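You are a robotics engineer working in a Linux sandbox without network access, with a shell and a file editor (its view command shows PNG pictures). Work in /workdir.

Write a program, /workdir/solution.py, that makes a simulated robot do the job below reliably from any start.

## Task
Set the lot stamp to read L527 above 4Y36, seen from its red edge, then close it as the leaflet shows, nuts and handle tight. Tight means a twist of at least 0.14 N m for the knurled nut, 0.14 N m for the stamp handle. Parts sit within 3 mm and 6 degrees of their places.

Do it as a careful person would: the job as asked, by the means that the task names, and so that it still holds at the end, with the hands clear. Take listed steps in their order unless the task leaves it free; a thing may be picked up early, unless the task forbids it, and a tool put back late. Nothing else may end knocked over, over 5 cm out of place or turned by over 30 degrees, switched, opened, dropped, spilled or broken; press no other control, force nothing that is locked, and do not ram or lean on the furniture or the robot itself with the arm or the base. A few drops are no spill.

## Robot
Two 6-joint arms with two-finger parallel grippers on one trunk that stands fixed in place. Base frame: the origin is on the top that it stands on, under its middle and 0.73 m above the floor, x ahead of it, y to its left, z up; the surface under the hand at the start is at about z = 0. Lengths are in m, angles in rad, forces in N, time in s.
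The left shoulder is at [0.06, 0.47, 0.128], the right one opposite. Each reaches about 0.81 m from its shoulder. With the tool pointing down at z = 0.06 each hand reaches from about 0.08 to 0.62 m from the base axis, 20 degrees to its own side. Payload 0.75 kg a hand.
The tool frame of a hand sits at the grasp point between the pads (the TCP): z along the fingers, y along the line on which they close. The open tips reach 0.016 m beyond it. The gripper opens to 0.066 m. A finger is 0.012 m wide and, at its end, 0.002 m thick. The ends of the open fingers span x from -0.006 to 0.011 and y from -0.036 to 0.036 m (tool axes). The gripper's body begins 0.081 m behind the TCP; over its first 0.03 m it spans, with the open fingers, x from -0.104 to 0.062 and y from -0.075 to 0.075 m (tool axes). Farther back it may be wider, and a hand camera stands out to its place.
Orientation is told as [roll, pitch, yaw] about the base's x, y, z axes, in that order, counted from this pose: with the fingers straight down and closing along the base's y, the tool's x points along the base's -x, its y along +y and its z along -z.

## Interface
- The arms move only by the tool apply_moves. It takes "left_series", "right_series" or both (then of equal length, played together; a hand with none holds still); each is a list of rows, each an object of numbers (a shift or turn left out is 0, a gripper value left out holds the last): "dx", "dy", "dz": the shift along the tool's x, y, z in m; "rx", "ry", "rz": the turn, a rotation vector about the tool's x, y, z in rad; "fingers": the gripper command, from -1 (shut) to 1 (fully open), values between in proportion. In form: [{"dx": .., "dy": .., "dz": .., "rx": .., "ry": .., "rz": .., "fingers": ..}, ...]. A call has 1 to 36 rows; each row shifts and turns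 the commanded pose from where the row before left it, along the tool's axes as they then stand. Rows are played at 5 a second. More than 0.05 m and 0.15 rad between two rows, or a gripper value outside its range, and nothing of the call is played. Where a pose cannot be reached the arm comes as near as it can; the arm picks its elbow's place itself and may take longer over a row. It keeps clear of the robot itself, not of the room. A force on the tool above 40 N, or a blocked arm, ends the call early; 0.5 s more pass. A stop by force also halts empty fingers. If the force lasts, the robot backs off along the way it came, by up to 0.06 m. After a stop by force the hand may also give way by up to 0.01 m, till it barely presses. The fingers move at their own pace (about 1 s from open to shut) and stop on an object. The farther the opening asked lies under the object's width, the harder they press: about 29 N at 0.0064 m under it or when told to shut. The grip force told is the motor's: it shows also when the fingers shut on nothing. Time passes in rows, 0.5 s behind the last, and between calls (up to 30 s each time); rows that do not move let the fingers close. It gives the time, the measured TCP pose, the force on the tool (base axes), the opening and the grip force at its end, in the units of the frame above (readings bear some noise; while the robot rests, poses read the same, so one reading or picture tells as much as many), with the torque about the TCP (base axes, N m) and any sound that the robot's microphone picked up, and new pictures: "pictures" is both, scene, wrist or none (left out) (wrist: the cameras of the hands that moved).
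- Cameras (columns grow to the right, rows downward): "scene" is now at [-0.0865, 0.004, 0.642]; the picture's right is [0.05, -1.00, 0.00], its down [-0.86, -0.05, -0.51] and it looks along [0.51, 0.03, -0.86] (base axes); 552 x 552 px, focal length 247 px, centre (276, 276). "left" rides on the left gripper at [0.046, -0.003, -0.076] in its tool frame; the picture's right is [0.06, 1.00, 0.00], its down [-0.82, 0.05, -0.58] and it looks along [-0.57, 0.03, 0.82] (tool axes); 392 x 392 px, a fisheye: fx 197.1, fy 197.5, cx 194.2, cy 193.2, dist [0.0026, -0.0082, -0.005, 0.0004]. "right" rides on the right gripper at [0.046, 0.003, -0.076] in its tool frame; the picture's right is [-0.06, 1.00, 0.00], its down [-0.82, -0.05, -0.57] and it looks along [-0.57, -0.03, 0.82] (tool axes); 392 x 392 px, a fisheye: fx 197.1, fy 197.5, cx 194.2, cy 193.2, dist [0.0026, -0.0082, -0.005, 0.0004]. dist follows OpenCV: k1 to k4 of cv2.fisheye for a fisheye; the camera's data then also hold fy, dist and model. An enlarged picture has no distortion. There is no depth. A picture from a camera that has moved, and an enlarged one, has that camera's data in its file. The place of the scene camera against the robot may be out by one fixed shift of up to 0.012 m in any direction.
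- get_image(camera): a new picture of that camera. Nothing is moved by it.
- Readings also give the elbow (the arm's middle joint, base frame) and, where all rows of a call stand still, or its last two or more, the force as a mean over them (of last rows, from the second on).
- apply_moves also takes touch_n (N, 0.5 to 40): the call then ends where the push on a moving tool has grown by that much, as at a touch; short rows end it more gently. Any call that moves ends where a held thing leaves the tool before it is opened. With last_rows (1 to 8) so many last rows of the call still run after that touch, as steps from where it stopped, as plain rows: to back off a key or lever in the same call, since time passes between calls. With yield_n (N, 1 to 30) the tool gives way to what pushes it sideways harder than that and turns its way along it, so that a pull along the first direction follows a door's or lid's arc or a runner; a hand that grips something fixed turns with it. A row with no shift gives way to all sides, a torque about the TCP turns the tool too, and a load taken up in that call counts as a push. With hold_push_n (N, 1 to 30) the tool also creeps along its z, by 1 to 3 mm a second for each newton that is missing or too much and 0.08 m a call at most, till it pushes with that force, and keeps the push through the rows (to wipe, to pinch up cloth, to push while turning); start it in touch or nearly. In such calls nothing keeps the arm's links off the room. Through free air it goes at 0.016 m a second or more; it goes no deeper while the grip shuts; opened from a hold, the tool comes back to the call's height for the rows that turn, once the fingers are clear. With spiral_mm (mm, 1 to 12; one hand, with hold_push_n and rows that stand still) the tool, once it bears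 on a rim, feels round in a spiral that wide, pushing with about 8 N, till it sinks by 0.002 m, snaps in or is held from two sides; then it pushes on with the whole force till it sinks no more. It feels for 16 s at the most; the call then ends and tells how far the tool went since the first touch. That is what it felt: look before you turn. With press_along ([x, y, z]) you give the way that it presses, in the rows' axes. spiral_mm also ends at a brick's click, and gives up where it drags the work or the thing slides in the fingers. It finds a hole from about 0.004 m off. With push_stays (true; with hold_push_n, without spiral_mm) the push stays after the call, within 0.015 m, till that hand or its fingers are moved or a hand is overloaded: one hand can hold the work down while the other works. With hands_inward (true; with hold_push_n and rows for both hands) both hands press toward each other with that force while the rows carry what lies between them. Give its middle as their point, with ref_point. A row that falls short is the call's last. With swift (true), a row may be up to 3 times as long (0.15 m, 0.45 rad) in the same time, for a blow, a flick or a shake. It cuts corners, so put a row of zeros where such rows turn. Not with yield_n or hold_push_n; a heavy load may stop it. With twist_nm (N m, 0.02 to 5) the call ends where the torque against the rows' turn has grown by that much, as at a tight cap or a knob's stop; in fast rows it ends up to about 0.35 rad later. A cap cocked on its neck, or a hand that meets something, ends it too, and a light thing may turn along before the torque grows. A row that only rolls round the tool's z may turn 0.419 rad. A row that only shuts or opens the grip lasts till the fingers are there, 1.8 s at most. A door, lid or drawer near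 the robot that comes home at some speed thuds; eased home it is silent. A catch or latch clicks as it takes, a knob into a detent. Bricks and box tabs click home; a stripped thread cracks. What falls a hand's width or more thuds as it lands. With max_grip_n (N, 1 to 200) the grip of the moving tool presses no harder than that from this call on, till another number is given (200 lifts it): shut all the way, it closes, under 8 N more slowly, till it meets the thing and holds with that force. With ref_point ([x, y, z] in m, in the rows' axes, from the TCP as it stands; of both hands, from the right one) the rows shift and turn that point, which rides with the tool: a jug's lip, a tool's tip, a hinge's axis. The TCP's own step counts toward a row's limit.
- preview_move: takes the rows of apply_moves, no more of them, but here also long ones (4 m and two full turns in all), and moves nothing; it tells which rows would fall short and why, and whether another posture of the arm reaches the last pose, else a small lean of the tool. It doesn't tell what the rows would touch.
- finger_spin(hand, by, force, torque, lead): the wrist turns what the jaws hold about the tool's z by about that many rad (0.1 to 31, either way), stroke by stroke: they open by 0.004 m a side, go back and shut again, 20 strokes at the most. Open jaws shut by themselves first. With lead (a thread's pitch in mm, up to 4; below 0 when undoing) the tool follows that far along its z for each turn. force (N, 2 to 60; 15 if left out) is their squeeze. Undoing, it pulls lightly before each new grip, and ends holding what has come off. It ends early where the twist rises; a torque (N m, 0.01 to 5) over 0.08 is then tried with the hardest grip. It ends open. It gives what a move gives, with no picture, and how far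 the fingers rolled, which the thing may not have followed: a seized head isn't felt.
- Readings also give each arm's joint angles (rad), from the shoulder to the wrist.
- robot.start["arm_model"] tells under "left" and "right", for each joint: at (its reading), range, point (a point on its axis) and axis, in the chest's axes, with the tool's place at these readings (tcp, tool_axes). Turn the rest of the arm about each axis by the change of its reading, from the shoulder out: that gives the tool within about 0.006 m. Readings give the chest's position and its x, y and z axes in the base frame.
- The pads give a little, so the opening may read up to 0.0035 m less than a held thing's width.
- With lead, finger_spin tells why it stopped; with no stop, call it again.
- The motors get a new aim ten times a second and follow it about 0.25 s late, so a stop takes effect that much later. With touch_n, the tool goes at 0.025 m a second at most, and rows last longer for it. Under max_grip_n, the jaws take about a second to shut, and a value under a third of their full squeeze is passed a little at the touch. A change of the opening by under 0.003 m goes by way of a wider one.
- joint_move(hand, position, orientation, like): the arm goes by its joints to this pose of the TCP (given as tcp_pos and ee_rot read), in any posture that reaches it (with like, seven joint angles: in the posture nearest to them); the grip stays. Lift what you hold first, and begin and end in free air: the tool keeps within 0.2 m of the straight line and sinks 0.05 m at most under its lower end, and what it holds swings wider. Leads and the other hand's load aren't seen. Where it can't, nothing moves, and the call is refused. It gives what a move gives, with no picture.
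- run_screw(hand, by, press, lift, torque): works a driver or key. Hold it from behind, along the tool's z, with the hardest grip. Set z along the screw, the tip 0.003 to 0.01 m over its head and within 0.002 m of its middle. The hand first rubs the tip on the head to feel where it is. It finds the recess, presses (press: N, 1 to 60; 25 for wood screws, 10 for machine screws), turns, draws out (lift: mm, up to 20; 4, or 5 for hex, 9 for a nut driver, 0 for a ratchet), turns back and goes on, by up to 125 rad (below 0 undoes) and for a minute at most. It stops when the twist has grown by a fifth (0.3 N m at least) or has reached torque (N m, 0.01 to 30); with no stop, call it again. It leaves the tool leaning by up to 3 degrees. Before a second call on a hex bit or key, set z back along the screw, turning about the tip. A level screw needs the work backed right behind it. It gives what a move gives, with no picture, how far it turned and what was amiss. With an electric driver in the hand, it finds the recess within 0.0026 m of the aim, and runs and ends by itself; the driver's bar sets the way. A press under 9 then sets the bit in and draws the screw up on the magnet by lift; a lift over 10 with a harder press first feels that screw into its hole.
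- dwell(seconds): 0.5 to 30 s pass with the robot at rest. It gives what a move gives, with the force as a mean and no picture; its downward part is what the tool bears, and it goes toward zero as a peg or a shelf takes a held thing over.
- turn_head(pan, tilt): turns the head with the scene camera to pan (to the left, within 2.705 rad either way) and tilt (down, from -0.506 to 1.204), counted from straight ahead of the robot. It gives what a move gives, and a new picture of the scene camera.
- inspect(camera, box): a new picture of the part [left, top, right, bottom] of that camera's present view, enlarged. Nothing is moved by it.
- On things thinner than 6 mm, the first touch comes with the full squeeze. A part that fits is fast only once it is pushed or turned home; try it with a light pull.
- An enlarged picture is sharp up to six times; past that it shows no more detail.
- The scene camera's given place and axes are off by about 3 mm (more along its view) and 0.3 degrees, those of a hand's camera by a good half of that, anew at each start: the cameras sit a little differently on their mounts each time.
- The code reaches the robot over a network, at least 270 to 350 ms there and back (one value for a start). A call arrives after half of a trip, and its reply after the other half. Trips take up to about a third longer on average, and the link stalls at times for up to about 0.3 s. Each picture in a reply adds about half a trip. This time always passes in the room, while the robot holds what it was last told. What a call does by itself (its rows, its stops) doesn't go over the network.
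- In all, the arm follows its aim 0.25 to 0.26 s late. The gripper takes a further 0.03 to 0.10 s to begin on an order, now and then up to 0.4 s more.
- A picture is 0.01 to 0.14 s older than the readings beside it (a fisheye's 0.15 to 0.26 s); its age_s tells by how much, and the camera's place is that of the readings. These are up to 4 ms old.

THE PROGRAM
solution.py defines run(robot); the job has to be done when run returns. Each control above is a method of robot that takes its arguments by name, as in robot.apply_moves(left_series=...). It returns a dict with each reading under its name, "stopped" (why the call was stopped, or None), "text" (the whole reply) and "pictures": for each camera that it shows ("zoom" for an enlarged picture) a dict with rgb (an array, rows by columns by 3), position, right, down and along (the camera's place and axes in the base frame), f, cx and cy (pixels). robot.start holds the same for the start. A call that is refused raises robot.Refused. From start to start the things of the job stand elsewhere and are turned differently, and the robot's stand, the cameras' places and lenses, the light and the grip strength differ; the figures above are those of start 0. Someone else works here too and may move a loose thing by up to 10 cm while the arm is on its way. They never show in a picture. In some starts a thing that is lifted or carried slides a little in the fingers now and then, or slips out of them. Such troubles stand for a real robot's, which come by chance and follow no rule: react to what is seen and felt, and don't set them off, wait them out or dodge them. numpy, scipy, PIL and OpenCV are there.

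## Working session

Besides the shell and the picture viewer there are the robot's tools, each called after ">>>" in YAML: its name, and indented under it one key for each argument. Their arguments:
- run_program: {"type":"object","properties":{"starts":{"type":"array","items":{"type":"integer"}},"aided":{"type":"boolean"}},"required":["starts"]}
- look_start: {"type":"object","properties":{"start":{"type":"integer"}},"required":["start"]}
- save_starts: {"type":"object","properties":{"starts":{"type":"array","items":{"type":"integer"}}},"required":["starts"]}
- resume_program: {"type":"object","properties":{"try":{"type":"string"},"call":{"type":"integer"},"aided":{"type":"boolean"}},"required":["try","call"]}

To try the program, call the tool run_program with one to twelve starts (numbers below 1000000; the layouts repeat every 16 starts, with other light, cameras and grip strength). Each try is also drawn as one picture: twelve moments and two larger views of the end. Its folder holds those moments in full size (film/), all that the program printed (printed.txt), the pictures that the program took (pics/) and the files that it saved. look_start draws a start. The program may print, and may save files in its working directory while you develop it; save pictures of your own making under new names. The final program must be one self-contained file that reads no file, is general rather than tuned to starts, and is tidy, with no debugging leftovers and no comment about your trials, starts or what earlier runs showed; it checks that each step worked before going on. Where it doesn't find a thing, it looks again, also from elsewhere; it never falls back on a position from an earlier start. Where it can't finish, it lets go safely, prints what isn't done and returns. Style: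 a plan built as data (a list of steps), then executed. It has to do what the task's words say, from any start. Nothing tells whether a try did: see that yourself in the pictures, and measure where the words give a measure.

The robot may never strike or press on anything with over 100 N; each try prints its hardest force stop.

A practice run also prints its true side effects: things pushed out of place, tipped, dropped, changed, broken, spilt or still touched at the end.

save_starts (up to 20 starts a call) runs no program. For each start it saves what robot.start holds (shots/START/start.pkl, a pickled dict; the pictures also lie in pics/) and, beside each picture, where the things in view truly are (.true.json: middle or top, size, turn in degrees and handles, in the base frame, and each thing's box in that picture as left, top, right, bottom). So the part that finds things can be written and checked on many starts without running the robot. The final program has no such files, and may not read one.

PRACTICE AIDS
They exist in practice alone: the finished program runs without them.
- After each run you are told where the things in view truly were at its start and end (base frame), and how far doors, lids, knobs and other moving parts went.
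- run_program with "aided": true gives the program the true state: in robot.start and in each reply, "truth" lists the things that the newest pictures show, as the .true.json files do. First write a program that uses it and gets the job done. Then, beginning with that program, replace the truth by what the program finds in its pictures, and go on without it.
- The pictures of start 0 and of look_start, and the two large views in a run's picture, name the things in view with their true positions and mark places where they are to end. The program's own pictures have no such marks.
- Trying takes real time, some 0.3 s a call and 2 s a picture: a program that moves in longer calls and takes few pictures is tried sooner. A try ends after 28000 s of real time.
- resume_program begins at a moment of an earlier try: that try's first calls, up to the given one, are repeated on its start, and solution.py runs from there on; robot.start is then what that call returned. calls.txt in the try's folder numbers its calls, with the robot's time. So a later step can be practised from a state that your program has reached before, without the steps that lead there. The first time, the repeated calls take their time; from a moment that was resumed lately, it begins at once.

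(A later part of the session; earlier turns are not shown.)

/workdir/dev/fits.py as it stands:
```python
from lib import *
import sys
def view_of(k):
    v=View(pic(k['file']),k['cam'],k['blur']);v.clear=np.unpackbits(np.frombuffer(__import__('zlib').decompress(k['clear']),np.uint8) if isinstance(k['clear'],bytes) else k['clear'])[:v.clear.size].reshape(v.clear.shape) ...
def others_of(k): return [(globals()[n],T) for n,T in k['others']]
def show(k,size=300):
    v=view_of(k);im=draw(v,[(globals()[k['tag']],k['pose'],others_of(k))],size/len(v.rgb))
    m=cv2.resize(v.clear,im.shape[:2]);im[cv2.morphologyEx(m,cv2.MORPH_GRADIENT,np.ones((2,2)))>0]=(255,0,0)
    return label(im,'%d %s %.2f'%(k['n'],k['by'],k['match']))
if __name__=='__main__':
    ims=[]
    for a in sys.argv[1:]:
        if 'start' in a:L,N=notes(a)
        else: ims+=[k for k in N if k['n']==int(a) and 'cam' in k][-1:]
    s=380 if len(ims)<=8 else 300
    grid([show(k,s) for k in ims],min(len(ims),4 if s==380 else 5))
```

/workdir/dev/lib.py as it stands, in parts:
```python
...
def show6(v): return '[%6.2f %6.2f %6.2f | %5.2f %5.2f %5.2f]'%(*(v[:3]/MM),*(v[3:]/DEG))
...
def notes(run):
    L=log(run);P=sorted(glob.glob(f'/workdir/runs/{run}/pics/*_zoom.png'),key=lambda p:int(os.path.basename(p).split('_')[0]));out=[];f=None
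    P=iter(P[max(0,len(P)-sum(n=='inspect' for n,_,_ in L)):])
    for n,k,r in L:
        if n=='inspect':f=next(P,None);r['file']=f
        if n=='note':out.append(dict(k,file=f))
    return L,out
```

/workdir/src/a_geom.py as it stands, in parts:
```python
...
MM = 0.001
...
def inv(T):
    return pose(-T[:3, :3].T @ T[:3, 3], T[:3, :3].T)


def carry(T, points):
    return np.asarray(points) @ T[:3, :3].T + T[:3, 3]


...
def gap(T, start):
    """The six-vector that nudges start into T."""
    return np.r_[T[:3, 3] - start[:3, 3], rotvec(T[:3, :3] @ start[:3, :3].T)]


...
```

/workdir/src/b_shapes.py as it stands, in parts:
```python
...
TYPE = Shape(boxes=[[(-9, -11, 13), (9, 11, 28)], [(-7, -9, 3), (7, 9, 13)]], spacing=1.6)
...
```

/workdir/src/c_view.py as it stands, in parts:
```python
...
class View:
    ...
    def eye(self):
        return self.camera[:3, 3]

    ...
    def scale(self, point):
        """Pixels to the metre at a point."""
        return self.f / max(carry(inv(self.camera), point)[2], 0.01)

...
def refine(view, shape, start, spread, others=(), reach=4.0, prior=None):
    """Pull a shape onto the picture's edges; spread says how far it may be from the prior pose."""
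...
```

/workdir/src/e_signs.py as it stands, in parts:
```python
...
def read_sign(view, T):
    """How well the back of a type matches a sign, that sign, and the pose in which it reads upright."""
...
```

View /tmp/a.png

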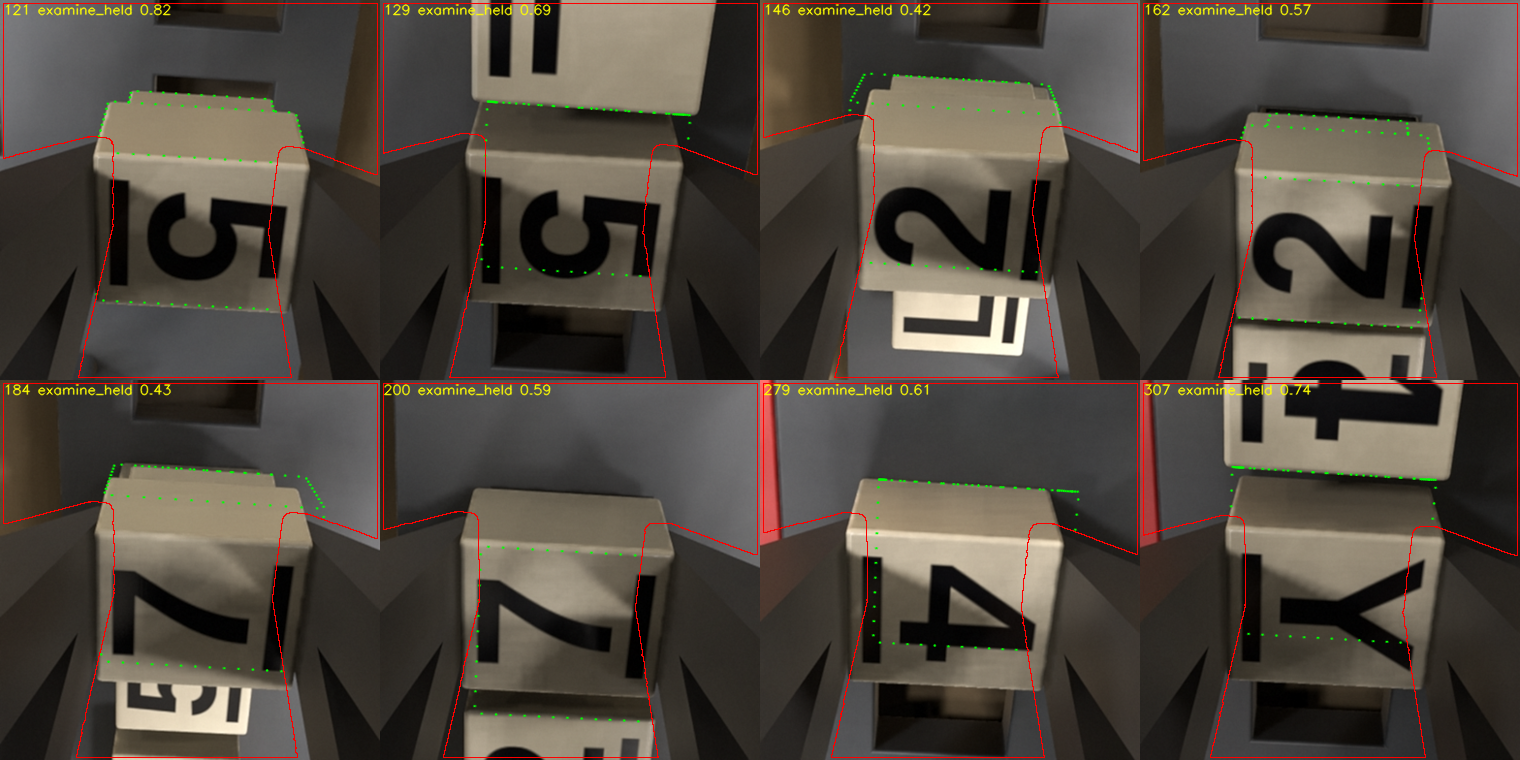

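```bash
cd /workdir/dev; cat > t30.py <<'E'
from fits import *
import sys
rows=[]
for run in sys.argv[1:]:
    L,N=notes(run)
    last=None
    for k in N:
        if k.get('by')!='examine_held':continue
        v=view_of(k);sh=globals()[k['tag']];G=k['guesses'][0]
        wide=1.5*MM*v.scale(carry(G,sh.middle))
        f=refine(v,sh,G,k['spread'],(),wide);f=refine(v,sh,f.pose,k['spread'],prior=G)
        s=''
        if sh is TYPE:
            sc,sg,T=read_sign(v,f.pose);s='%.2f %s %s'%(sc,sg,(inv(f.pose)@T)[:2,3]/MM)
        loc=gap(inv(G)@f.pose,np.eye(4))
        print(run[-2:],k['n'],k['tag'],'old %.2f new %.2f'%(k['match'],f.match),show6(loc),s)
E
python3 t30.py 016_start48 016_start50 016_start53 016_start56 016_start59 | cut -c1-120
```

```text
48 73 TYPE old 0.43 new 0.46 [  0.75  -0.23   1.19 | -0.12  0.87 -0.05] 0.96 L [0.5 0.5]
48 81 TYPE old 0.62 new 0.63 [  0.43  -0.04   0.50 | -0.27 -1.32  0.54] 0.95 L [-0.5  0. ]
48 100 TYPE old 0.69 new 0.26 [  0.22  -0.15   0.31 |  0.59  0.59  0.02] 0.93 5 [1.5 0.5]
48 119 TYPE old 0.67 new 0.68 [  1.26   0.05  -1.25 |  0.07 -1.20 -0.09] 0.91 5 [ 0.  -0.5]
48 138 TYPE old 0.69 new 0.58 [  0.81   0.23   0.82 | -0.41 -0.18 -0.25] 0.91 2 [0.5 0. ]
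48 153 TYPE old 0.43 new 0.41 [ -1.21   0.19   1.04 | -0.57  0.50 -0.39] 0.92 2 [-0.  -0.5]
48 174 TYPE old 0.64 new 0.64 [  1.59   0.26   1.59 |  0.05 -1.15  0.28] 0.79 7 [0. 0.]
48 196 TYPE old 0.58 new 0.61 [  0.58  -0.02   0.37 | -0.15 -0.91  0.02] 0.83 7 [0. 0.]
48 214 TYPE old 0.69 new 0.68 [  0.19   0.25  -0.67 | -0.18 -0.38  0.21] 0.95 4 [0.5 0. ]
48 223 TYPE old 0.62 new 0.63 [  0.07   0.12   0.06 |  0.15 -0.19  0.11] 0.96 4 [ 0.  -0.5]
48 240 TYPE old 0.62 new 0.62 [  1.17   0.26   0.37 |  0.01  1.40 -0.34] 0.92 Y [0. 0.]
48 304 TYPE old 0.56 new 0.56 [  0.42   0.23  -0.25 | -0.14 -1.55 -0.33] 0.84 3 [0. 0.]
48 316 TYPE old 0.58 new 0.55 [  0.04   0.07   0.76 |  0.26  1.37  0.38] 0.86 3 [0. 0.]
48 336 TYPE old 0.74 new 0.22 [ -0.13   0.45  -0.08 | -1.71  0.26 -0.66] 0.78 6 [-2. -2.]
48 361 TYPE old 0.89 new 0.81 [  0.07  -0.01   0.55 | -0.07 -0.03 -0.14] 0.91 6 [-0.5 -0. ]
48 389 TYPE old 0.86 new 0.84 [  0.07   0.00   0.19 |  0.01 -0.23  0.05] 0.89 6 [-0.5  0. ]
48 416 TYPE old 0.92 new 0.92 [ -0.01  -0.00  -0.25 | -0.05  0.08 -0.08] 0.90 6 [-0.5  0. ]
48 450 TYPE old 0.87 new 0.82 [  0.09  -0.01   0.32 |  0.03 -0.20  0.00] 0.89 6 [-0.5  0. ]
48 469 TYPE old 0.94 new 0.94 [  0.02  -0.06  -0.17 | -0.30 -0.16  0.02] 0.97 6 [0. 0.]
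48 505 PLATE old 0.72 new 0.72 [ -0.34  -0.02   0.20 | -0.38  0.10  0.12] 
48 516 PLATE old 0.77 new 0.77 [ -0.01   0.16   0.19 | -0.13  0.23  0.06] 
50 73 TYPE old 0.41 new 0.50 [  0.21  -0.37  -0.97 |  0.16  1.91 -0.40] 0.88 L [-0.5 -0.5]
50 115 TYPE old 0.62 new 0.60 [  0.16  -0.34  -1.46 |  0.17  0.50  0.05] 0.87 L [-0.  -0.5]
50 134 TYPE old 0.61 new 0.61 [  0.08   0.06   0.07 |  0.21 -0.31 -0.10] 0.90 L [0. 0.]
50 156 TYPE old 0.64 new 0.56 [  0.16  -0.22   0.81 | -0.13  0.06 -0.39] 0.91 5 [ 0.5 -0.5]
50 185 TYPE old 0.62 new 0.62 [ -0.01  -0.02   0.12 |  0.03 -0.13 -0.07] 0.92 5 [ 0.5 -0. ]
50 207 TYPE old 0.47 new 0.39 [  0.50   0.08  -0.14 |  0.24 -0.76  0.00] 0.93 5 [ 0.5 -0. ]
50 265 TYPE old 0.92 new 0.71 [ -1.60   0.22   1.88 | -0.82  4.70 -0.03] 0.97 2 [0. 0.]
50 292 TYPE old 0.68 new 0.74 [  0.00  -0.01   0.15 |  0.01  0.02 -0.14] 0.95 2 [-0.5 -0.5]
50 329 TYPE old 0.95 new 0.75 [  0.10  -0.13   1.16 |  0.07  0.03  0.11] 0.95 2 [-0.5  0. ]
50 347 TYPE old 0.60 new 0.59 [ -1.28  -0.59  -0.17 |  0.26  0.13  0.24] 0.94 7 [ 0.5 -0. ]
50 363 TYPE old 0.57 new 0.57 [ -0.14  -0.03   0.26 | -0.01 -0.16 -0.02] 0.94 7 [0.5 0. ]
50 398 TYPE old 0.62 new 0.63 [  0.05  -0.02  -0.09 | -0.03  0.08 -0.18] 0.93 7 [ 0.5 -0. ]
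50 440 TYPE old 0.62 new 0.62 [ -0.03  -0.04  -0.07 | -0.26  0.50 -0.03] 0.94 7 [0.5 0. ]
50 465 TYPE old 0.40 new 0.34 [  0.51   0.47  -0.11 | -0.44 -0.86 -0.46] 0.94 7 [ 0.5 -0.5]
50 487 TYPE old 0.67 new 0.59 [ -0.97  -0.38   0.31 |  0.76 -0.23  0.01] 0.88 4 [0. 0.]
50 495 TYPE old 0.62 new 0.62 [  0.09  -0.01   0.09 | -0.01 -0.26 -0.12] 0.90 4 [0. 0.]
50 514 TYPE old 0.58 new 0.58 [  0.40  -2.09  -0.06 | -1.94  0.01  0.48] 0.85 Y [ 0.  -1.5]
50 532 TYPE old 0.63 new 0.63 [  0.38  -0.30  -0.57 | -0.24 -1.52 -0.19] 0.93 Y [0. 0.]
50 545 TYPE old 0.65 new 0.65 [  0.54   0.00   0.00 | -0.02 -1.22  0.18] 0.94 Y [0.5 0. ]
50 564 TYPE old 0.47 new 0.54 [ -0.14  -0.60  -0.42 |  0.01  1.49 -0.12] 0.85 3 [0. 0.]
50 609 TYPE old 0.45 new 0.63 [  0.26  -0.20   1.14 |  0.64  0.56  0.16] 0.94 3 [0. 0.]
50 656 TYPE old 0.75 new 0.75 [  0.26   0.15  -0.02 | -0.15 -0.35  0.24] 0.86 3 [0.5 0. ]
50 667 TYPE old 0.82 new 0.59 [  2.93  -0.03  -1.36 |  0.16 -4.18  0.20] 0.82 3 [ 0.5 -0. ]
50 690 TYPE old 0.60 new 0.60 [ -1.58  -0.23   0.32 | -0.44 -0.36 -0.08] 0.91 6 [ 0.5 -0.5]
50 718 TYPE old 0.59 new 0.58 [ -0.00  -0.01   0.05 |  0.11 -0.08 -0.13] 0.92 6 [0.5 0. ]
50 746 TYPE old 0.44 new 0.38 [  0.08   0.11   0.04 | -0.15 -0.16  0.07] 0.93 6 [ 0.5 -0. ]
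50 784 PLATE old 0.33 new 0.22 [  0.13  -0.17   0.73 | -3.41  0.47  0.35] 
50 807 PLATE old 0.73 new 0.73 [ -0.49   2.23  -1.59 |  4.14  2.17 -3.43] 
50 818 PLATE old 0.76 new 0.75 [  0.16  -0.10   0.03 |  0.05 -0.30 -0.16] 
50 838 PLATE old 0.70 new 0.70 [  0.29  -0.12  -0.05 |  0.42 -0.08  0.22] 
50 863 PLATE old 0.72 new 0.72 [  0.01  -0.04   0.25 | -0.66 -0.09  0.02] 
50 906 PLATE old 0.73 new 0.73 [ -0.03   0.01  -0.04 |  0.18  0.15 -0.02] 
53 72 TYPE old 0.69 new 0.68 [ -0.52   0.41  -0.19 | -0.02  1.75 -0.08] 0.94 L [-0.5  0. ]
53 85 TYPE old 0.64 new 0.64 [ -0.67   0.01   0.45 | -0.06  0.94 -0.06] 0.94 L [-0.5  0. ]
53 102 TYPE old 0.69 new 0.34 [  0.17   0.17  -0.07 | -0.41 -1.71  0.15] 0.89 5 [-1.5 -1. ]
53 109 TYPE old 0.63 new 0.56 [  0.06  -0.06   0.00 |  0.48 -0.16 -0.10] 0.91 5 [0.  0.5]
53 127 TYPE old 0.75 new 0.75 [  1.11   0.27   0.35 | -1.02  0.03 -0.34] 0.98 2 [ 0.  -0.5]
53 143 TYPE old 0.80 new 0.40 [ -0.37   0.00   0.33 | -0.05  0.48 -0.11] 0.98 2 [-0.  -0.5]
53 153 TYPE old 0.72 new 0.37 [ -0.06  -0.06   0.05 |  0.27 -0.08 -0.13] 0.91 2 [ 1. -1.]
56 71 TYPE old 0.73 new 0.69 [ -0.98  -0.44  -1.11 |  0.08  1.70 -0.02] 0.95 L [-0.5  0. ]
56 78 TYPE old 0.67 new 0.65 [ -0.36   0.15   1.49 |  0.04 -0.41 -0.02] 0.95 L [ 0.5 -0.5]
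56 98 TYPE old 0.77 new 0.69 [ -0.78  -0.33  -0.94 |  0.22  1.66 -0.28] 0.94 5 [0. 0.]
56 113 TYPE old 0.93 new 0.70 [  0.47  -0.01   0.86 | -0.00 -1.47  0.05] 0.95 5 [0. 0.]
```

```bash
cd /workdir; for s in 48 50; do grep -E "^==| aim |push_home|Could" runs/016_start$s/out.txt | cut -c1-140; done | head -150
```

```text
== [0 t0] raise the hands cpu 1
== [4 t6] look over the bench cpu 1
== [25 t22] calibrate the nearer arm cpu 14
== [42 t95] calibrate the other arm cpu 19
== [60 t154] set the L cpu 23
   [77 t193] aim [0.18 0.16 0.01 | 0.19 0.06 0.38] z5.7
   [81 t199] push_home type True [1.93 -2.08 0.19 | -4.97 -4.66 0.62] o20.9 F[ 2.  -4.6 12.5] M0.03
== [86 t204] set the 5 cpu 25
   [106 t243] aim [0.03 0.21 0.00 | 0.26 0.00 0.27] z2.6
   [107 t245] push_home type False [-0.14 -0.46 12.61 | -0.00 0.02 0.27] o20.9 F[ 1.9 -3.6  2.8] M0.01
   [114 t253] aim [-0.16 -0.14 0.00 | 0.25 0.13 -0.02] z4.7
   [119 t260] push_home type True [5.64 -5.10 2.25 | -13.07 -13.11 0.03] o20.9 F[ 2.2 -7.2  8.3] M0.02
== [124 t266] set the 2 cpu 26
   [149 t307] aim [-0.04 -0.24 0.01 | 0.27 0.49 0.13] z7.3
   [153 t313] push_home type True [-0.57 0.82 2.58 | -0.39 0.57 -0.63] o20.9 F[ 1.2 -3.7 11.8] M0.06
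== [158 t318] set the 7 cpu 29
   [185 t369] aim [-0.03 -0.82 -0.00 | -0.20 -0.03 -0.05] z0.8
   [186 t371] push_home type False [-0.32 -1.11 12.24 | -0.08 -0.05 -0.07] o20.9 F[-0.1  1.4 10.2] M-0.03
   [193 t379] aim [0.03 -0.28 0.00 | -0.43 0.21 -0.11] z4.6
   [196 t383] push_home type True [-1.50 1.13 -0.01 | 3.01 2.99 0.13] o20.9 F[3.2 3.6 4. ] M0.01
== [201 t389] set the 4 cpu 30
   [219 t430] aim [-0.10 -0.22 0.01 | 0.16 0.12 0.03] z6.8
   [223 t435] push_home type True [1.09 -1.56 -0.26 | -2.12 -1.69 -0.06] o20.9 F[  6.5 -17.2   3.2] M0.04
== [228 t441] set the Y cpu 32
   [251 t482] aim [-0.79 -1.47 0.00 | -0.52 -0.13 -0.27] z5.1
   [252 t483] push_home type False [0.03 -1.25 13.02 | -0.58 -0.29 -0.24] o20.9 F[ 1.5 -1.8  6. ] M-0.02
   [257 t489] aim [0.03 0.29 0.00 | 0.15 -0.18 0.09] z5.0
   [260 t494] push_home type True [0.14 -0.36 2.76 | -0.21 -0.09 0.20] o20.9 F[-3.6 12.3  6.3] M0.02
== [265 t500] set the 3 cpu 33
Could not set the 3: the type 3 is not where it was.
   [312 t589] aim [-0.14 0.07 0.00 | -0.02 0.18 -0.04] z3.6
   [316 t594] push_home type True [0.57 0.11 -0.11 | -0.40 -1.09 0.17] o20.9 F[ 2.1  1.7 14.5] M-0.09
== [321 t600] set the 6 cpu 49
   [347 t652] aim [-0.50 -0.11 0.00 | 0.38 -0.16 0.12] z4.7
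   [349 t656] push_home type False [-1.03 -2.73 9.46 | -0.52 -0.15 -0.02] o20.9 F[-1.8  1.3 13.9] M0.12
   [356 t664] aim [-0.21 0.02 0.00 | 0.18 0.27 -0.17] z5.1
   [358 t668] push_home type False [0.22 -2.04 9.55 | -0.31 -0.24 -0.30] o20.9 F[-1.2 -0.8 10.6] M0.11
   [367 t679] aim [-0.26 0.02 0.00 | 0.23 0.07 -0.18] z3.0
   [368 t680] push_home type False [0.11 -0.03 11.32 | 0.25 0.03 -0.20] o20.9 F[-2.6  5.4  4.7] M0.07
   [378 t692] aim [0.03 -0.15 0.00 | -0.33 0.01 -0.06] z2.1
   [380 t695] push_home type False [-0.33 -1.76 9.84 | -0.45 -0.38 -0.33] o20.9 F[-2.5  0.1 10.2] M0.11
   [385 t701] aim [0.28 0.08 0.00 | 0.11 -0.03 0.05] z3.0
   [386 t703] push_home type False [-0.36 0.66 11.20 | 0.17 -0.03 0.14] o20.9 F[-1.6  3.   4.9] M0.11
   [394 t713] aim [-0.10 -0.10 0.00 | 0.24 0.40 0.45] z3.7
   [395 t715] push_home type False [0.52 -0.52 11.54 | 0.30 0.30 0.53] o20.9 F[-3.2 10.8  4.4] M0.00
   [405 t726] aim [0.09 -0.29 0.00 | 0.19 0.13 -0.14] z4.1
   [406 t728] push_home type False [0.16 0.71 11.26 | 0.40 0.17 -0.11] o20.9 F[-2.7  7.2  5.2] M0.04
   [411 t734] aim [0.22 0.14 0.00 | 0.22 -0.13 -0.11] z3.5
   [413 t737] push_home type False [-0.69 -2.40 10.10 | -0.46 -0.24 -0.30] o20.9 F[-3.7  1.5 14.8] M0.16
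   [422 t748] aim [0.03 0.29 0.00 | 0.41 -0.22 0.11] z4.5
   [423 t750] push_home type False [0.77 -0.02 11.38 | 0.50 -0.27 0.03] o20.9 F[-4.3 12.4  0.6] M-0.08
   [433 t761] aim [0.44 -0.18 0.00 | 0.30 -0.49 -0.17] z5.4
   [435 t765] push_home type False [-1.46 -2.05 9.76 | -0.56 -0.28 -0.36] o20.9 F[-0.8 -1.2 13.7] M0.15
   [437 t768] aim [-0.00 0.25 0.00 | 0.13 0.04 -0.43] z2.9
   [439 t772] push_home type False [-0.34 -2.41 9.95 | -0.49 -0.54 -0.27] o20.9 F[-2.6  1.9 11.3] M0.08
   [446 t780] aim [-0.12 0.13 0.01 | 0.54 -0.07 -0.06] z6.3
   [447 t782] push_home type False [0.25 1.38 11.24 | 0.69 -0.24 -0.03] o20.9 F[-2.1  5.7  3.8] M0.06
   [461 t798] aim [-0.11 0.96 0.00 | 0.57 0.09 -0.00] z5.0
   [463 t802] push_home type False [-1.30 -1.35 11.24 | -0.57 0.05 0.13] o20.9 F[  4.6 -14.6   3.6] M0.02
   [466 t806] aim [0.03 -0.18 0.00 | -0.22 -0.07 0.20] z1.4
   [469 t809] push_home type True [0.41 0.39 0.77 | -0.05 0.11 -0.19] o20.9 F[-7.  15.9  1.8] M0.06
== [474 t815] proofread the types cpu 54
== [493 t833] put on the back plate cpu 59
   [511 t878] aim [-0.09 -0.23 0.00 | -0.38 0.50 0.02] z4.2
   [516 t885] push_home back plate True [0.61 0.58 0.95 | 0.15 -0.46 -0.05] o25.2 F[ 1.7  1.2 14.2] M-0.02
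Could not put on the back plate: the frame is not where it was.
Could not put on the back plate: the back plate is not to be seen.
Could not put on the back plate: the back plate is not to be seen.
Could not put on the back plate: the back plate is not to be seen.
Could not put on the back plate: the back plate is not to be seen.
Could not put on the back plate: the back plate is not to be seen.
Could not put on the back plate: the back plate is not to be seen.
Could not put on the back plate: the back plate is not to be seen.
== [0 t0] raise the hands cpu 1
== [4 t6] look over the bench cpu 1
== [24 t22] calibrate the nearer arm cpu 10
== [41 t91] calibrate the other arm cpu 14
== [59 t151] set the L cpu 19
Could not set the L: the place of the type L is out of reach.
   [123 t268] aim [0.01 -0.28 0.01 | 0.48 -0.32 0.03] z6.7
   [124 t270] push_home type False [-0.30 -0.40 12.72 | 0.45 -0.14 0.05] o20.7 F[-9.  14.6  1. ] M0.01
   [131 t278] aim [-0.13 -0.02 0.00 | -0.18 0.26 0.01] z1.7
   [134 t282] push_home type True [0.30 -0.04 0.62 | -0.33 -0.08 -0.03] o20.7 F[ 1.7 -3.3  9.1] M-0.02
== [139 t288] set the 5 cpu 30
   [168 t341] aim [-0.29 0.45 0.00 | -0.17 0.10 0.30] z2.6
   [169 t343] push_home type False [0.46 -0.09 12.90 | -0.31 -0.07 0.30] o20.7 F[-8.5 11.1  5. ] M0.02
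   [181 t358] aim [-2.26 0.12 0.00 | 0.68 -0.85 -0.16] z0.7
   [182 t360] push_home type False [-2.30 0.12 13.23 | 0.61 -1.00 -0.13] o20.7 F[ 2.3 -0.8  7.4] M-0.03
   [190 t370] aim [-0.18 -0.05 0.00 | -0.08 0.44 0.29] z3.3
   [191 t372] push_home type False [0.14 -0.82 13.16 | -0.31 0.41 0.36] o20.7 F[-5.2  7.1  2.5] M-0.01
   [194 t376] aim [-0.08 0.14 0.00 | 0.03 0.27 0.04] z3.5
   [195 t378] push_home type False [-0.29 -0.51 13.14 | -0.12 0.11 0.15] o20.7 F[-3.3  7.   3.4] M0.02
   [203 t388] aim [-0.08 -0.17 -0.00 | -0.18 -0.41 -0.05] z-0.2
   [207 t394] push_home type True [-1.56 -13.68 -0.03 | -19.96 -0.26 0.64] o20.7 F[-10.5  14.4   4.2] M0.08
Could not set the 5: the fingers did not get round the type 5.
== [249 t468] set the 2 cpu 41
   [275 t523] aim [-0.03 0.20 0.01 | 0.09 -0.09 -0.22] z4.4
   [277 t527] push_home type False [1.77 -1.47 10.76 | -0.72 -0.19 0.11] o20.7 F[ 2.3  0.  15.4] M-0.15
   [288 t540] aim [-0.95 -0.99 0.01 | -0.23 0.60 -0.11] z5.2
   [289 t542] push_home type False [-0.62 -0.84 11.63 | -0.18 0.50 -0.03] o20.7 F[-1.8  4.4  6.5] M-0.11
   [305 t561] aim [-0.55 -0.05 0.01 | 0.46 -0.02 0.09] z5.7
   [306 t563] push_home type False [0.29 -0.79 11.32 | 0.23 -0.08 0.21] o20.7 F[-1.1  3.   4.3] M-0.03
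   [311 t569] aim [0.04 0.03 0.00 | -0.05 -0.12 -0.06] z3.4
   [313 t573] push_home type False [-0.77 -0.59 10.78 | -0.47 0.30 0.04] o20.7 F[ 4.1 -3.9 16.2] M-0.05
   [325 t587] aim [-0.42 0.47 0.00 | -0.66 -0.27 0.07] z2.2
   [329 t593] push_home type True [-0.32 3.61 -0.81 | 7.99 -0.66 0.22] o20.7 F[1.7 3.1 7.6] M-0.05
== [334 t599] set the 7 cpu 44
   [353 t639] aim [-0.11 0.02 0.00 | 0.15 0.19 0.10] z1.8
   [354 t641] push_home type False [0.23 -0.66 12.87 | -0.07 0.39 0.20] o20.7 F[  8.4 -11.1  11.8] M0.01
   [359 t647] aim [-0.02 -0.12 0.01 | 0.05 -0.06 0.02] z6.6
   [360 t649] push_home type False [0.12 -0.43 12.75 | -0.01 -0.12 0.12] o20.7 F[-9.8 14.6  1.7] M0.02
   [369 t661] aim [0.02 -0.02 0.01 | 0.12 -0.10 0.01] z5.3
   [370 t663] push_home type False [-0.45 -0.98 13.48 | -0.07 -0.12 0.06] o20.7 F[ 0.3 -0.7  4.8] M0.03
   [382 t677] aim [0.87 -0.70 0.03 | 0.21 0.14 0.04] z13.9
   [383 t679] push_home type False [1.95 -2.16 13.80 | -0.08 -0.17 0.16] o20.7 F[-11.1  16.    0.1] M0.03
   [394 t692] aim [-0.57 0.59 -0.00 | -0.09 0.05 -0.14] z-0.7
   [395 t694] push_home type False [-0.57 1.63 11.88 | -0.03 0.20 -0.11] o20.7 F[-2.4  4.5  1.3] M0.06
   [411 t713] aim [0.90 -0.77 0.00 | -0.07 0.59 -0.22] z3.2
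   [412 t715] push_home type False [1.10 -0.62 13.56 | -0.14 0.85 -0.22] o20.7 F[-8.4 10.3  4.7] M0.05
   [423 t728] aim [5.09 -7.10 0.34 | 0.15 -0.25 0.00] z59.4
   [424 t730] push_home type False [10.66 -11.42 11.15 | -1.01 -1.14 0.58] o20.7 F[ 5.  -5.3  7.4] M0.03
   [436 t745] aim [1.69 -2.80 0.10 | 0.55 0.44 -0.08] z27.3
   [437 t747] push_home type False [1.13 -3.98 13.65 | 0.09 0.46 0.00] o20.7 F[-4.8  6.3  3.9] M0.00
   [453 t766] aim [2.57 -2.29 0.12 | 0.21 0.57 0.14] z30.7
   [454 t768] push_home type False [4.48 -4.15 13.48 | 0.14 0.32 0.05] o20.7 F[-9.4 13.6  3.4] M0.04
   [461 t777] aim [0.22 0.15 0.00 | -0.43 -0.33 0.21] z-4.2
   [465 t782] push_home type True [0.85 0.76 1.67 | -0.14 0.43 -0.46] o20.7 F[-2.2  5.4  7.9] M0.04
== [470 t788] set the 4 cpu 48
   [492 t827] aim [0.17 -0.21 0.00 | 0.34 0.30 -0.05] z2.7
   [495 t830] push_home type True [0.43 -0.55 0.24 | 0.00 0.34 -0.10] o20.7 F[  8.2 -13.    0.4] M-0.04
== [500 t836] set the Y cpu 50
   [542 t930] aim [-0.11 -0.21 0.00 | -0.00 -0.06 -0.07] z1.8
   [545 t933] push_home type True [-0.19 -1.19 0.22 | -1.53 0.03 0.11] o20.7 F[ 0.5 -0.3  6. ] M-0.01
== [550 t939] set the 3 cpu 53
Could not set the 3: the place of the type 3 is out of reach.
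Could not set the 3: the place of the type 3 is out of reach.
   [663 t1179] aim [-0.19 0.11 0.00 | -0.15 0.13 -0.07] z2.1
   [667 t1184] push_home type True [-0.72 -8.19 -4.48 | -20.19 0.81 0.22] o20.7 F[2.9 1.6 9.8] M0.02
== [672 t1191] set the 6 cpu 79
   [701 t1250] aim [1.46 -0.87 0.06 | 0.75 1.08 0.08] z18.9
   [702 t1252] push_home type False [3.24 -0.81 12.86 | 0.33 1.00 0.26] o20.7 F[-5.8  8.1  4.1] M-0.01
   [714 t1266] aim [1.39 1.80 0.03 | 1.26 0.31 -0.06] z13.6
   [715 t1268] push_home type False [2.15 1.29 12.87 | 1.04 0.18 -0.08] o20.7 F[ 5.4 -8.2 10.3] M0.00
   [726 t1281] aim [0.10 0.10 0.02 | 0.75 0.12 0.20] z11.4
   [727 t1283] push_home type False [1.02 -0.98 13.14 | 0.52 -0.03 0.15] o20.7 F[-6.7 10.6  5.2] M0.03
   [739 t1298] aim [1.08 0.83 0.00 | -0.31 0.57 -0.30] z3.3
   [740 t1299] push_home type False [2.24 -0.29 13.13 | -0.42 0.71 -0.16] o20.7 F[-5.   8.5  5.3] M-0.03
   [743 t1304] aim [-0.11 0.26 0.00 | 0.06 0.11 0.15] z3.6
   [746 t1307] push_home type True [0.27 -2.14 -0.21 | -1.70 0.52 -0.04] o20.7 F[ 4.9 -7.7 14.6] M0.11
== [751 t1313] proofread the types cpu 81
```

```bash
cd /workdir/dev; cat leads.py; grep -n "take" ../runs/016_start50/out.txt | head; grep -E "first_leg" ../runs/016_start50/out.txt | cut -c1-130; python3 leads.py 016_start50 left 344 440 | cut -c1-150
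```

```text
from lib import *
import sys
L=log(sys.argv[1]);h=sys.argv[2];A=Arm(Fake(L),h)
for n,k,r in L:
    if n=='joint_move' and k['hand']==h:A.command=pose(k['position'],Rotation.from_euler('xyz',k['orientation']).as_matrix()@DOWN)
    if n=='apply_moves' and h+'_series' in k or n=='joint_move' and k['hand']==h:
        for row in k.get(h+'_series',[]):
            A.command=A.command@nudged(np.eye(4),np.array([row.get(a,0) for a in ("dx", "dy", "dz", "rx", "ry", "rz")]))
        q0=A.q;A.take(r)
        if int(sys.argv[3])<=r['n']<=int(sys.argv[4]):print(r['n'],'%.1f'%r['time'],len(k.get(h+'_series',[])),(A.reading[:3,3]/MM).round(),'moved',((A.q-q0)*1e3).round(1),'lead',((A.links.inverse(A.command)-A.q)*1e3).round(1),' '.join(l for l in r['text'].split('\n') if not l.startswith(('time','left_','right_','chest','head','truth','left joints','right joints')))[-150:])
   [61 t157] first_leg type L [424.  97.  16.] y20 t0 left c0.7 side 8 lean 0,0 FIT
   [103 t234] first_leg type L [267.   4.  16.] y1 t0 left c1.1 side 8 lean 0,0 FIT
   [141 t295] first_leg type 5 [575. 322.  17.] y89 t1 left c2.1 side 8 lean 14,15 FIT
   [210 t399] first_leg type 5 [397. -20.  16.] y-92 t20 right c2.2 side 8 lean 5,15 FIT
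   [252 t481] first_leg type 2 [370. 515.  17.] y99 t1 left c2.2 side 8 lean 15,15 FIT
   [336 t608] first_leg type 7 [105. 297.  15.] y-49 t1 left c3.2 side 8 lean 15,15 FIT
   [472 t793] first_leg type 4 [455.  45.  16.] y-114 t1 left c1.6 side 8 lean 1,0 FIT
   [502 t845] first_leg type Y [681. 312.  18.] y-151 t1 left c6.8 side 8 lean 30,30 [0.27 0.  ]
   [519 t884] first_leg type Y [265.   0.  16.] y-150 t0 right c0.5 side 8 lean 0,0 FIT
   [553 t954] first_leg type 3 [183. 242.  15.] y3 t0 left c1.3 side 8 lean 0,0 FIT
   [594 t1031] first_leg type 3 [269.  -1.  15.] y-0 t0 right c1.2 side 8 lean 0,0 FIT
   [642 t1138] first_leg type 3 [263.  -2.  18.] y178 t0 right c1.3 side 8 lean 0,0 FIT
   [677 t1214] first_leg type 6 [202. 180.  15.] y-81 t0 left c2.2 side 8 lean 15,15 FIT
   [771 t1348] first_leg back plate [ 289. -265.   24.] y101 t1 right c0.3 side 8 lean 1,0 FIT
   [825 t1428] first_leg back plate [374. -17.  48.] y88 t1 right c0.5 side 8 lean 1,0 FIT
344 621.9 2 [108. 302.  31.] moved [ 0.2  1.1  0.7 -0.2 -2.4 -6.1] lead [ -9.4   4.1   3.2  -1.9 -10.   -9.9] 
345 623.8 5 [107. 300.  52.] moved [  0.1 -79.4 -41.5  32.2 104.6 -46.6] lead [-12.6 -10.3 -14.3   0.2   2.3 -16.5] 
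346 630.5 28 [387. -50.  66.] moved [ -515.1  1525.5 -2131.2   357.8   607.9 -1402.7] lead [ -4.8   8.9 -25.3   2.4  10.3 -11.5] 
349 633.6 4 [397. -53.  50.] moved [ -12.6   87.3 -116.8   10.    38.3  -23.4] lead [ -4.   -5.3 -10.    6.7  -0.4 -10.3] 
350 635.2 3 [393. -55.  42.] moved [  6.2 -16.9  60.6   2.4 -45.9  -3.4] lead [ -3.9 -41.6 -24.5   8.2   9.5  -9.7] 
351 636.5 2 [395. -55.  44.] moved [ -5.1   8.6 -23.1   5.6  10.3   3.1] lead [ -5.7  -8.5 -13.4   4.4   6.5  -1.8] 
352 637.5 1 [396. -54.  45.] moved [ 0.  -1.1 -0.9 -4.   2.4 -4.9] lead [ -4.4 -23.5 -15.8   2.8   7.2  -6.6] 
353 638.7 1 [395. -54.  43.] moved [-0.  -1.8  8.7  2.1 -5.1  4.5] lead [ -4.3 -22.9 -25.5   5.1  13.3  -2.7] 
354 640.7 5 [396. -55.  42.] moved [ -1.6   7.7 -10.1   4.8   4.1   1. ] lead [-2.8 -2.9 -6.6 -0.8  3.8 -6.2] 
355 642.1 3 [396. -54.  45.] moved [ -2.3   4.1 -20.    1.5  17.4  -0.1] lead [ -2.   -9.  -13.6   2.5   5.6   0.4] 
356 643.6 3 [395. -52.  43.] moved [  0.2 -31.2  67.5  -2.3 -38.8  -7.8] lead [  1.  -28.8 -47.   -2.4  22.7  -2.1] 
357 644.8 2 [395. -52.  47.] moved [  3.1   4.9 -21.8  -6.4  16.7   4.6] lead [  2.4   6.3 -46.8   0.7  17.5   2.9] 
358 646.1 2 [394. -54.  48.] moved [ 1.3  2.8 -9.4  4.5  4.   1.6] lead [  1.5  10.4 -46.1   1.8  14.3   1.7] 
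359 647.3 1 [396. -55.  48.] moved [  0.1  -2.8   7.5  -4.2 -14.1  -1.8] lead [ -1.1  -6.5 -46.5   0.   20.7  -2.9] 
360 649.2 5 [395. -54.  42.] moved [ 0.4 10.5 -0.7 -0.7 -1.   1.9] lead [ -1.4  16.4 -38.3   2.1  18.5  -2.4] 
361 650.7 3 [396. -55.  47.] moved [  0.   10.8 -39.1  -0.5  28.2   3.2] lead [ -1.   -1.7 -19.    1.8   3.7   1.3] 
362 652.5 5 [380. -53.  63.] moved [ 20.2 -68.6  79.3  -5.8  -0.9  20.9] lead [  1.  -40.1 -27.9   3.2  12.6   0.3] 
365 655.6 4 [395. -55.  55.] moved [ -18.2   70.1 -109.9    1.1   31.4  -12.3] lead [ -6.   -1.9 -18.1   8.7   0.7 -10. ] 
366 657.3 4 [394. -55.  42.] moved [ -2.2 -14.3  74.   12.8 -60.9 -19.4] lead [ -5.2 -27.9 -50.5   2.1  26.7   0.6] 
367 658.6 2 [394. -53.  40.] moved [ 0.4 -0.4  4.8 -7.4  1.1  7.8] lead [ -2.7  13.2 -77.4   0.9  41.7   3.9] 
368 659.8 2 [395. -54.  46.] moved [ -0.1   1.3 -21.5  -0.4  14.7   1. ] lead [ -2.2  21.8 -82.9   0.8  44.8   4.1] 
369 661.0 1 [395. -55.  46.] moved [ 1.1  2.7 -5.7 -2.9 -1.   0. ] lead [ -3.4  -3.6 -59.6   5.7  24.2  -3.5] 
370 662.9 5 [394. -56.  42.] moved [ 1.1  7.   0.2  1.3 -1.9  1.7] lead [ -3.4  29.1 -65.5   1.5  33.6  -2.7] 
371 664.4 3 [395. -57.  50.] moved [  0.   24.9 -76.6   0.4  52.4   3.4] lead [ -2.3  -4.4 -12.1   2.3  -1.3   1.5] 
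372 665.9 3 [394. -56.  42.] moved [ -0.   -8.9  43.6   1.3 -28.3  -3.3] lead [ -6.7 -40.2 -21.4   1.5   7.7  -5. ] 
373 667.1 2 [396. -54.  43.] moved [ -3.8 -12.6  23.4  -0.1 -13.6  -0.3] lead [ -5.8 -35.3 -35.4   0.3  16.2  -1. ] 
374 668.4 2 [394. -56.  43.] moved [ 3.6 -1.7  2.6 -0.5 -4.1  2.5] lead [ -1.8   7.1 -56.4   0.5  27.2   0.5] 
375 669.5 1 [396. -57.  48.] moved [  0.3   1.7 -20.1  -4.    8.2   0.6] lead [ -4.6 -16.7 -23.5   2.2   5.2  -8.4] 
376 670.8 1 [396. -56.  48.] moved [-0.9  2.  -4.4  0.7  7.  -2.6] lead [ -3.5 -17.1 -39.1   2.4  18.3  -7.1] 
377 671.9 1 [395. -56.  49.] moved [-0.7 -1.9  2.9  5.  -0.5 -0.5] lead [ -3.6 -13.1 -46.4   1.1  15.2   2.2] 
378 673.1 1 [396. -57.  50.] moved [ 0.1  2.5 -9.4  1.4  1.5  3. ] lead [ -4.5 -17.5 -34.1  -1.9   6.5  -0.7] 
379 674.1 1 [396. -57.  52.] moved [-0.  -0.1 -4.9 -3.8  5.6 -1.8] lead [ -4.3 -15.  -38.7   0.5  16.8  -7.1] 
380 675.3 1 [397. -57.  52.] moved [-0.1 -2.1  4.2 -3.1 -4.9  1. ] lead [ -4.2 -13.  -47.7   4.2  24.    0.8] 
381 676.3 1 [396. -56.  52.] moved [  0.2   4.7 -10.3   1.5   9.7   0.7] lead [ -4.5 -19.8 -33.3   4.   13.7  -4.1] 
382 677.4 1 [397. -58.  55.] moved [-0.4 -2.8 -2.8  1.8 -2.3  0.3] lead [ -3.9 -12.3 -40.8   3.   14.7  -3.7] 
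383 679.3 5 [397. -57.  42.] moved [-0.  17.7  5.  -1.8 -8.1  0.7] lead [ -4.3  17.8 -48.5   3.4  20.5  -4.1] 
384 680.7 3 [398. -58.  45.] moved [  0.2   0.7 -10.7  -1.1   2.3   4.7] lead [ -4.5   6.5 -55.6   2.7  25.9  -2.3] 
385 682.2 3 [397. -55.  46.] moved [ -2.2 -14.3  26.    2.   -3.3 -10. ] lead [ -6.1 -50.5  -0.2   5.2  -5.8  -9.3] 
386 683.4 2 [395. -54.  45.] moved [  2.3 -12.4  26.9   0.  -11.9   0.1] lead [ -2.3 -49.5  -4.7   6.4  -7.4 -10.3] 
387 684.5 1 [397. -56.  44.] moved [ -0.2  -1.5   5.8  -0.3 -19.6  -1.6] lead [ -4.1 -22.9 -28.    2.2  12.4  -5.8] 
388 685.6 1 [394. -52.  38.] moved [ -0.2 -10.6  38.2   1.1  -7.8  -2.5] lead [ -4.2 -13.8 -60.5   2.5  37.5  -4.8] 
389 686.6 1 [394. -52.  36.] moved [-0.1 -1.8 10.8 -0.  -9.3 -8.2] lead [ -4.3 -22.6 -33.    3.6  13.1  -4.6] 
390 687.7 1 [394. -52.  34.] moved [-0.3  2.8  2.3  0.8 -4.3  3.8] lead [ -4.1 -27.2 -24.5   2.7  11.5  -0.7] 
391 688.7 1 [394. -52.  34.] moved [-0.2 -0.6 -0.3  0.4 -0.1  1.9] lead [ -4.2 -23.8 -21.9   3.2   9.5  -6.4] 
392 689.8 1 [395. -53.  35.] moved [-0.1  2.  -6.5 -1.3  3.4 -1.2] lead [ -4.3 -26.4 -15.7   4.8   4.2  -8. ] 
393 690.9 1 [394. -52.  36.] moved [-0.2 -3.2  2.6  1.5  2.  -0.4] lead [ -4.2 -21.2 -24.9   6.9  15.6  -4. ] 
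394 692.1 1 [394. -53.  40.] moved [ -0.6   2.2 -16.3   2.7  11.3   0.1] lead [ -3.8 -26.6  -5.9   5.   -7.4  -4.5] 
395 693.9 5 [394. -53.  40.] moved [-0.8  1.2 -2.8  1.4  2.8  0.2] lead [ -3.6   5.2 -19.5   1.6  10.4  -4.6] 
396 695.5 3 [395. -53.  48.] moved [ -0.4   3.7 -34.   -0.2  30.4   1.2] lead [ -4.  -28.2 -19.2   3.2   8.6   0.8] 
397 697.4 5 [379. -52.  68.] moved [ 21.6 -79.3  85.5  -7.8  -6.3  26.2] lead [ -0.5 -37.5 -25.   -1.1  16.9   3. ] 
400 700.4 4 [394. -54.  52.] moved [-17.7  73.9 -87.8  -0.5   9.4 -15.2] lead [ -7.2  17.5 -53.    8.4  21.3  -4.6] 
401 702.0 3 [395. -55.  42.] moved [ -3.1  10.5  15.5  10.7 -26.   -1.5] lead [ -5.   14.1 -35.9   0.7  14.4  -5.9] 
402 703.3 2 [394. -57.  51.] moved [  6.9  -6.4 -20.3 -12.   16.   -1.1] lead [ -5.8 -31.2 -37.6   3.   13.3  -5.3] 
403 704.6 2 [393. -57.  42.] moved [ -1.3  22.6 -14.8   7.1   8.2   7.2] lead [-10.4  -2.2  -3.    2.4  -5.6  -8.5] 
404 705.6 1 [395. -56.  43.] moved [ -0.2   4.  -11.7  -8.5   6.8   5. ] lead [ -7.9 -19.3 -14.5  -1.    0.6  -6.3] 
405 706.7 1 [395. -54.  41.] moved [-0.4 -0.8  7.2 -5.9  0.3 -0.6] lead [ -7.6 -14.5 -33.4   2.2  14.4  -8.4] 
406 707.8 1 [395. -54.  41.] moved [-0.  -0.2 -0.  -0.7 -0.5  0.1] lead [ -8.  -15.1 -26.2   6.3  -1.5 -12.2] 
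407 709.0 1 [396. -54.  42.] moved [-1.5 -0.2 -0.7  1.4 -3.2 -1.5] lead [ -6.6 -15.1 -25.5   6.6  -1.5 -13.9] 
408 710.0 1 [396. -54.  42.] moved [-1.6  1.8 -3.8  4.9  2.3 -8.8] lead [ -6.4 -17.1 -22.4   5.9   3.6  -7.7] 
409 711.2 1 [396. -54.  42.] moved [-1.1  0.2 -1.7  3.2  7.2  3.6] lead [ -6.9 -15.5 -24.5   7.5   7.2  -1.2] 
410 712.2 1 [397. -55.  43.] moved [  0.   -2.9   2.3   0.1 -11.5   0.2] lead [ -8.1 -12.4 -28.5  10.9   5.1 -11.8] 
411 713.2 1 [396. -56.  44.] moved [-3.2 -0.5  1.3 13.5 -0.8 -9.9] lead [ -4.8 -14.8 -27.5   0.7  15.3  -4.5] 
412 715.2 5 [396. -55.  42.] moved [ -2.1  10.  -13.    4.5   9.9  -0.2] lead [ -6.    8.3 -13.2  -0.8  -1.2  -4.4] 
413 716.7 3 [398. -53.  43.] moved [-3.8  0.1 -5.7  0.6 10.2  2. ] lead [ -4.2   6.9 -45.4   3.   16.   -0.1] 
414 718.1 3 [397. -51.  42.] moved [  2.6 -32.7  68.1 -10.6 -42.7   2.4] lead [  1.1 -26.7 -38.7  -3.2  12.3   0.3] 
415 719.4 2 [396. -55.  45.] moved [  7.3   5.8 -21.6  -6.8   9.8   1.7] lead [  0.4  12.4 -51.4  -0.   18.5  -6. ] 
416 720.5 1 [397. -57.  51.] moved [  0.2   1.2 -21.2  -0.8   7.   -5.4] lead [ -3.6  -9.4 -20.1   3.   -0.5  -4.2] 
417 721.6 1 [397. -57.  53.] moved [ -0.1   5.1 -17.4  -0.   12.5   8.4] lead [ -3.2 -13.3 -23.9   2.2   7.6  -2. ] 
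418 722.7 1 [399. -59.  60.] moved [  0.3   8.9 -39.2  -2.6  17.2   5.1] lead [ -3.7 -17.2  -2.1   4.8  -2.8  -8.5] 
419 723.8 1 [401. -62.  72.] moved [  0.   17.6 -70.    1.   31.6   1.1] lead [ -3.4 -25.9  28.7   5.3 -17.5  -4.5] 
420 724.9 1 [402. -64.  83.] moved [  0.3  12.7 -59.9  -1.2  27.4   8.7] lead [ -3.7 -21.   18.6   3.3 -12.9  -5.1] 
421 725.9 1 [403. -65.  88.] moved [ -0.2  12.2 -43.2  -0.5  24.8   1.5] lead [ -3.1 -20.4   1.9   2.7  -9.1  -2.7] 
422 727.1 1 [404. -67. 102.] moved [  0.3  17.  -75.8  -0.7  32.1   5.1] lead [ -3.7 -25.2  34.6   2.9 -18.2  -4.3] 
423 728.2 1 [404. -66. 100.] moved [ 0.3  3.3  0.1 -1.   1.3  1.4] lead [ -3.7 -52.3  41.3   3.2 -29.4  -6.5] 
424 730.2 5 [405. -66.  39.] moved [ -1.4  69.6  55.4  -2.3 -58.6  -0.9] lead [ -2.    1.3 -14.2   4.6  16.2  -9.2] 
425 731.6 3 [406. -68.  42.] moved [  0.2   2.7 -11.1   1.   -6.7   1.7] lead [ -3.6 -21.3   3.2   1.5  -3.9  -4.8] 
426 733.5 5 [394. -57.  42.] moved [   4.3 -142.8  276.8    9.9  -92.4  -27. ] lead [ -2.9 -30.5 -30.6   4.5  13.2  -5. ] 
427 734.9 2 [398. -54.  42.] moved [-7.2 -1.9  3.5 -4.8  2.2  0.3] lead [ -6.4 -41.4 -16.7   2.4   6.8  -2.7] 
428 736.2 2 [394. -55.  42.] moved [ 3.5 -1.3  2.   5.8  3.2 -0.5] lead [ -0.8 -49.3  -7.9   3.9  -0.5  -5.2] 
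429 737.3 1 [395. -56.  43.] moved [ -0.   -3.1   5.    1.7 -10.    0.5] lead [ -4.1 -17.5 -34.6   1.1  12.8   0.3] 
430 738.4 1 [394. -53.  43.] moved [  0.2   3.9 -11.8  -5.9  24.3   2.1] lead [ -4.3 -24.5 -17.8   5.    3.5  -4.5] 
431 739.5 1 [396. -57.  54.] moved [  0.1   1.4 -33.6   0.5   5.7  -0.1] lead [ -4.2 -22.    4.1   7.   -8.7  -2.4] 
432 740.7 1 [397. -58.  57.] moved [  0.    2.  -13.5   1.5   6.3   6.4] lead [ -4.1 -22.6 -16.    7.7   5.1  -3.7] 
433 741.7 1 [397. -59.  63.] moved [ -0.5   6.4 -32.8   2.9  22.3   0.2] lead [ -3.5 -26.9   3.2   3.1  -9.8  -7.3] 
434 742.8 1 [398. -60.  66.] moved [  0.9   5.9 -21.7  -2.7   9.4   2.5] lead [ -5.  -26.4  -7.8   5.3  -5.   -4. ] 
435 743.8 1 [398. -61.  68.] moved [-0.  -0.1 -5.8 -0.7 -0.2 -0.9] lead [ -4.  -20.5 -23.8   4.1   6.8  -1.1] 
436 745.1 1 [398. -60.  68.] moved [-0.   0.5 -0.3  0.2  2.7 -0.1] lead [ -4.1 -21.  -29.3   3.4  12.5   0.3] 
437 746.9 5 [396. -59.  42.] moved [-0.7 37.9  8.1  4.8 -9.3 -0.5] lead [ -3.4  17.5 -37.6   1.   13.8  -2.8] 
438 748.4 3 [396. -59.  42.] moved [ -0.3  -5.6  12.3   2.8 -10.9  -1.5] lead [ -3.8  13.8 -73.2   3.   32.9   4.2] 
439 750.5 6 [382. -56.  73.] moved [  17.8 -111.2  115.1   -5.8  -12.9   14.5] lead [  1.7 -58.4  14.6  -1.6 -15.5   1.8] 
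```

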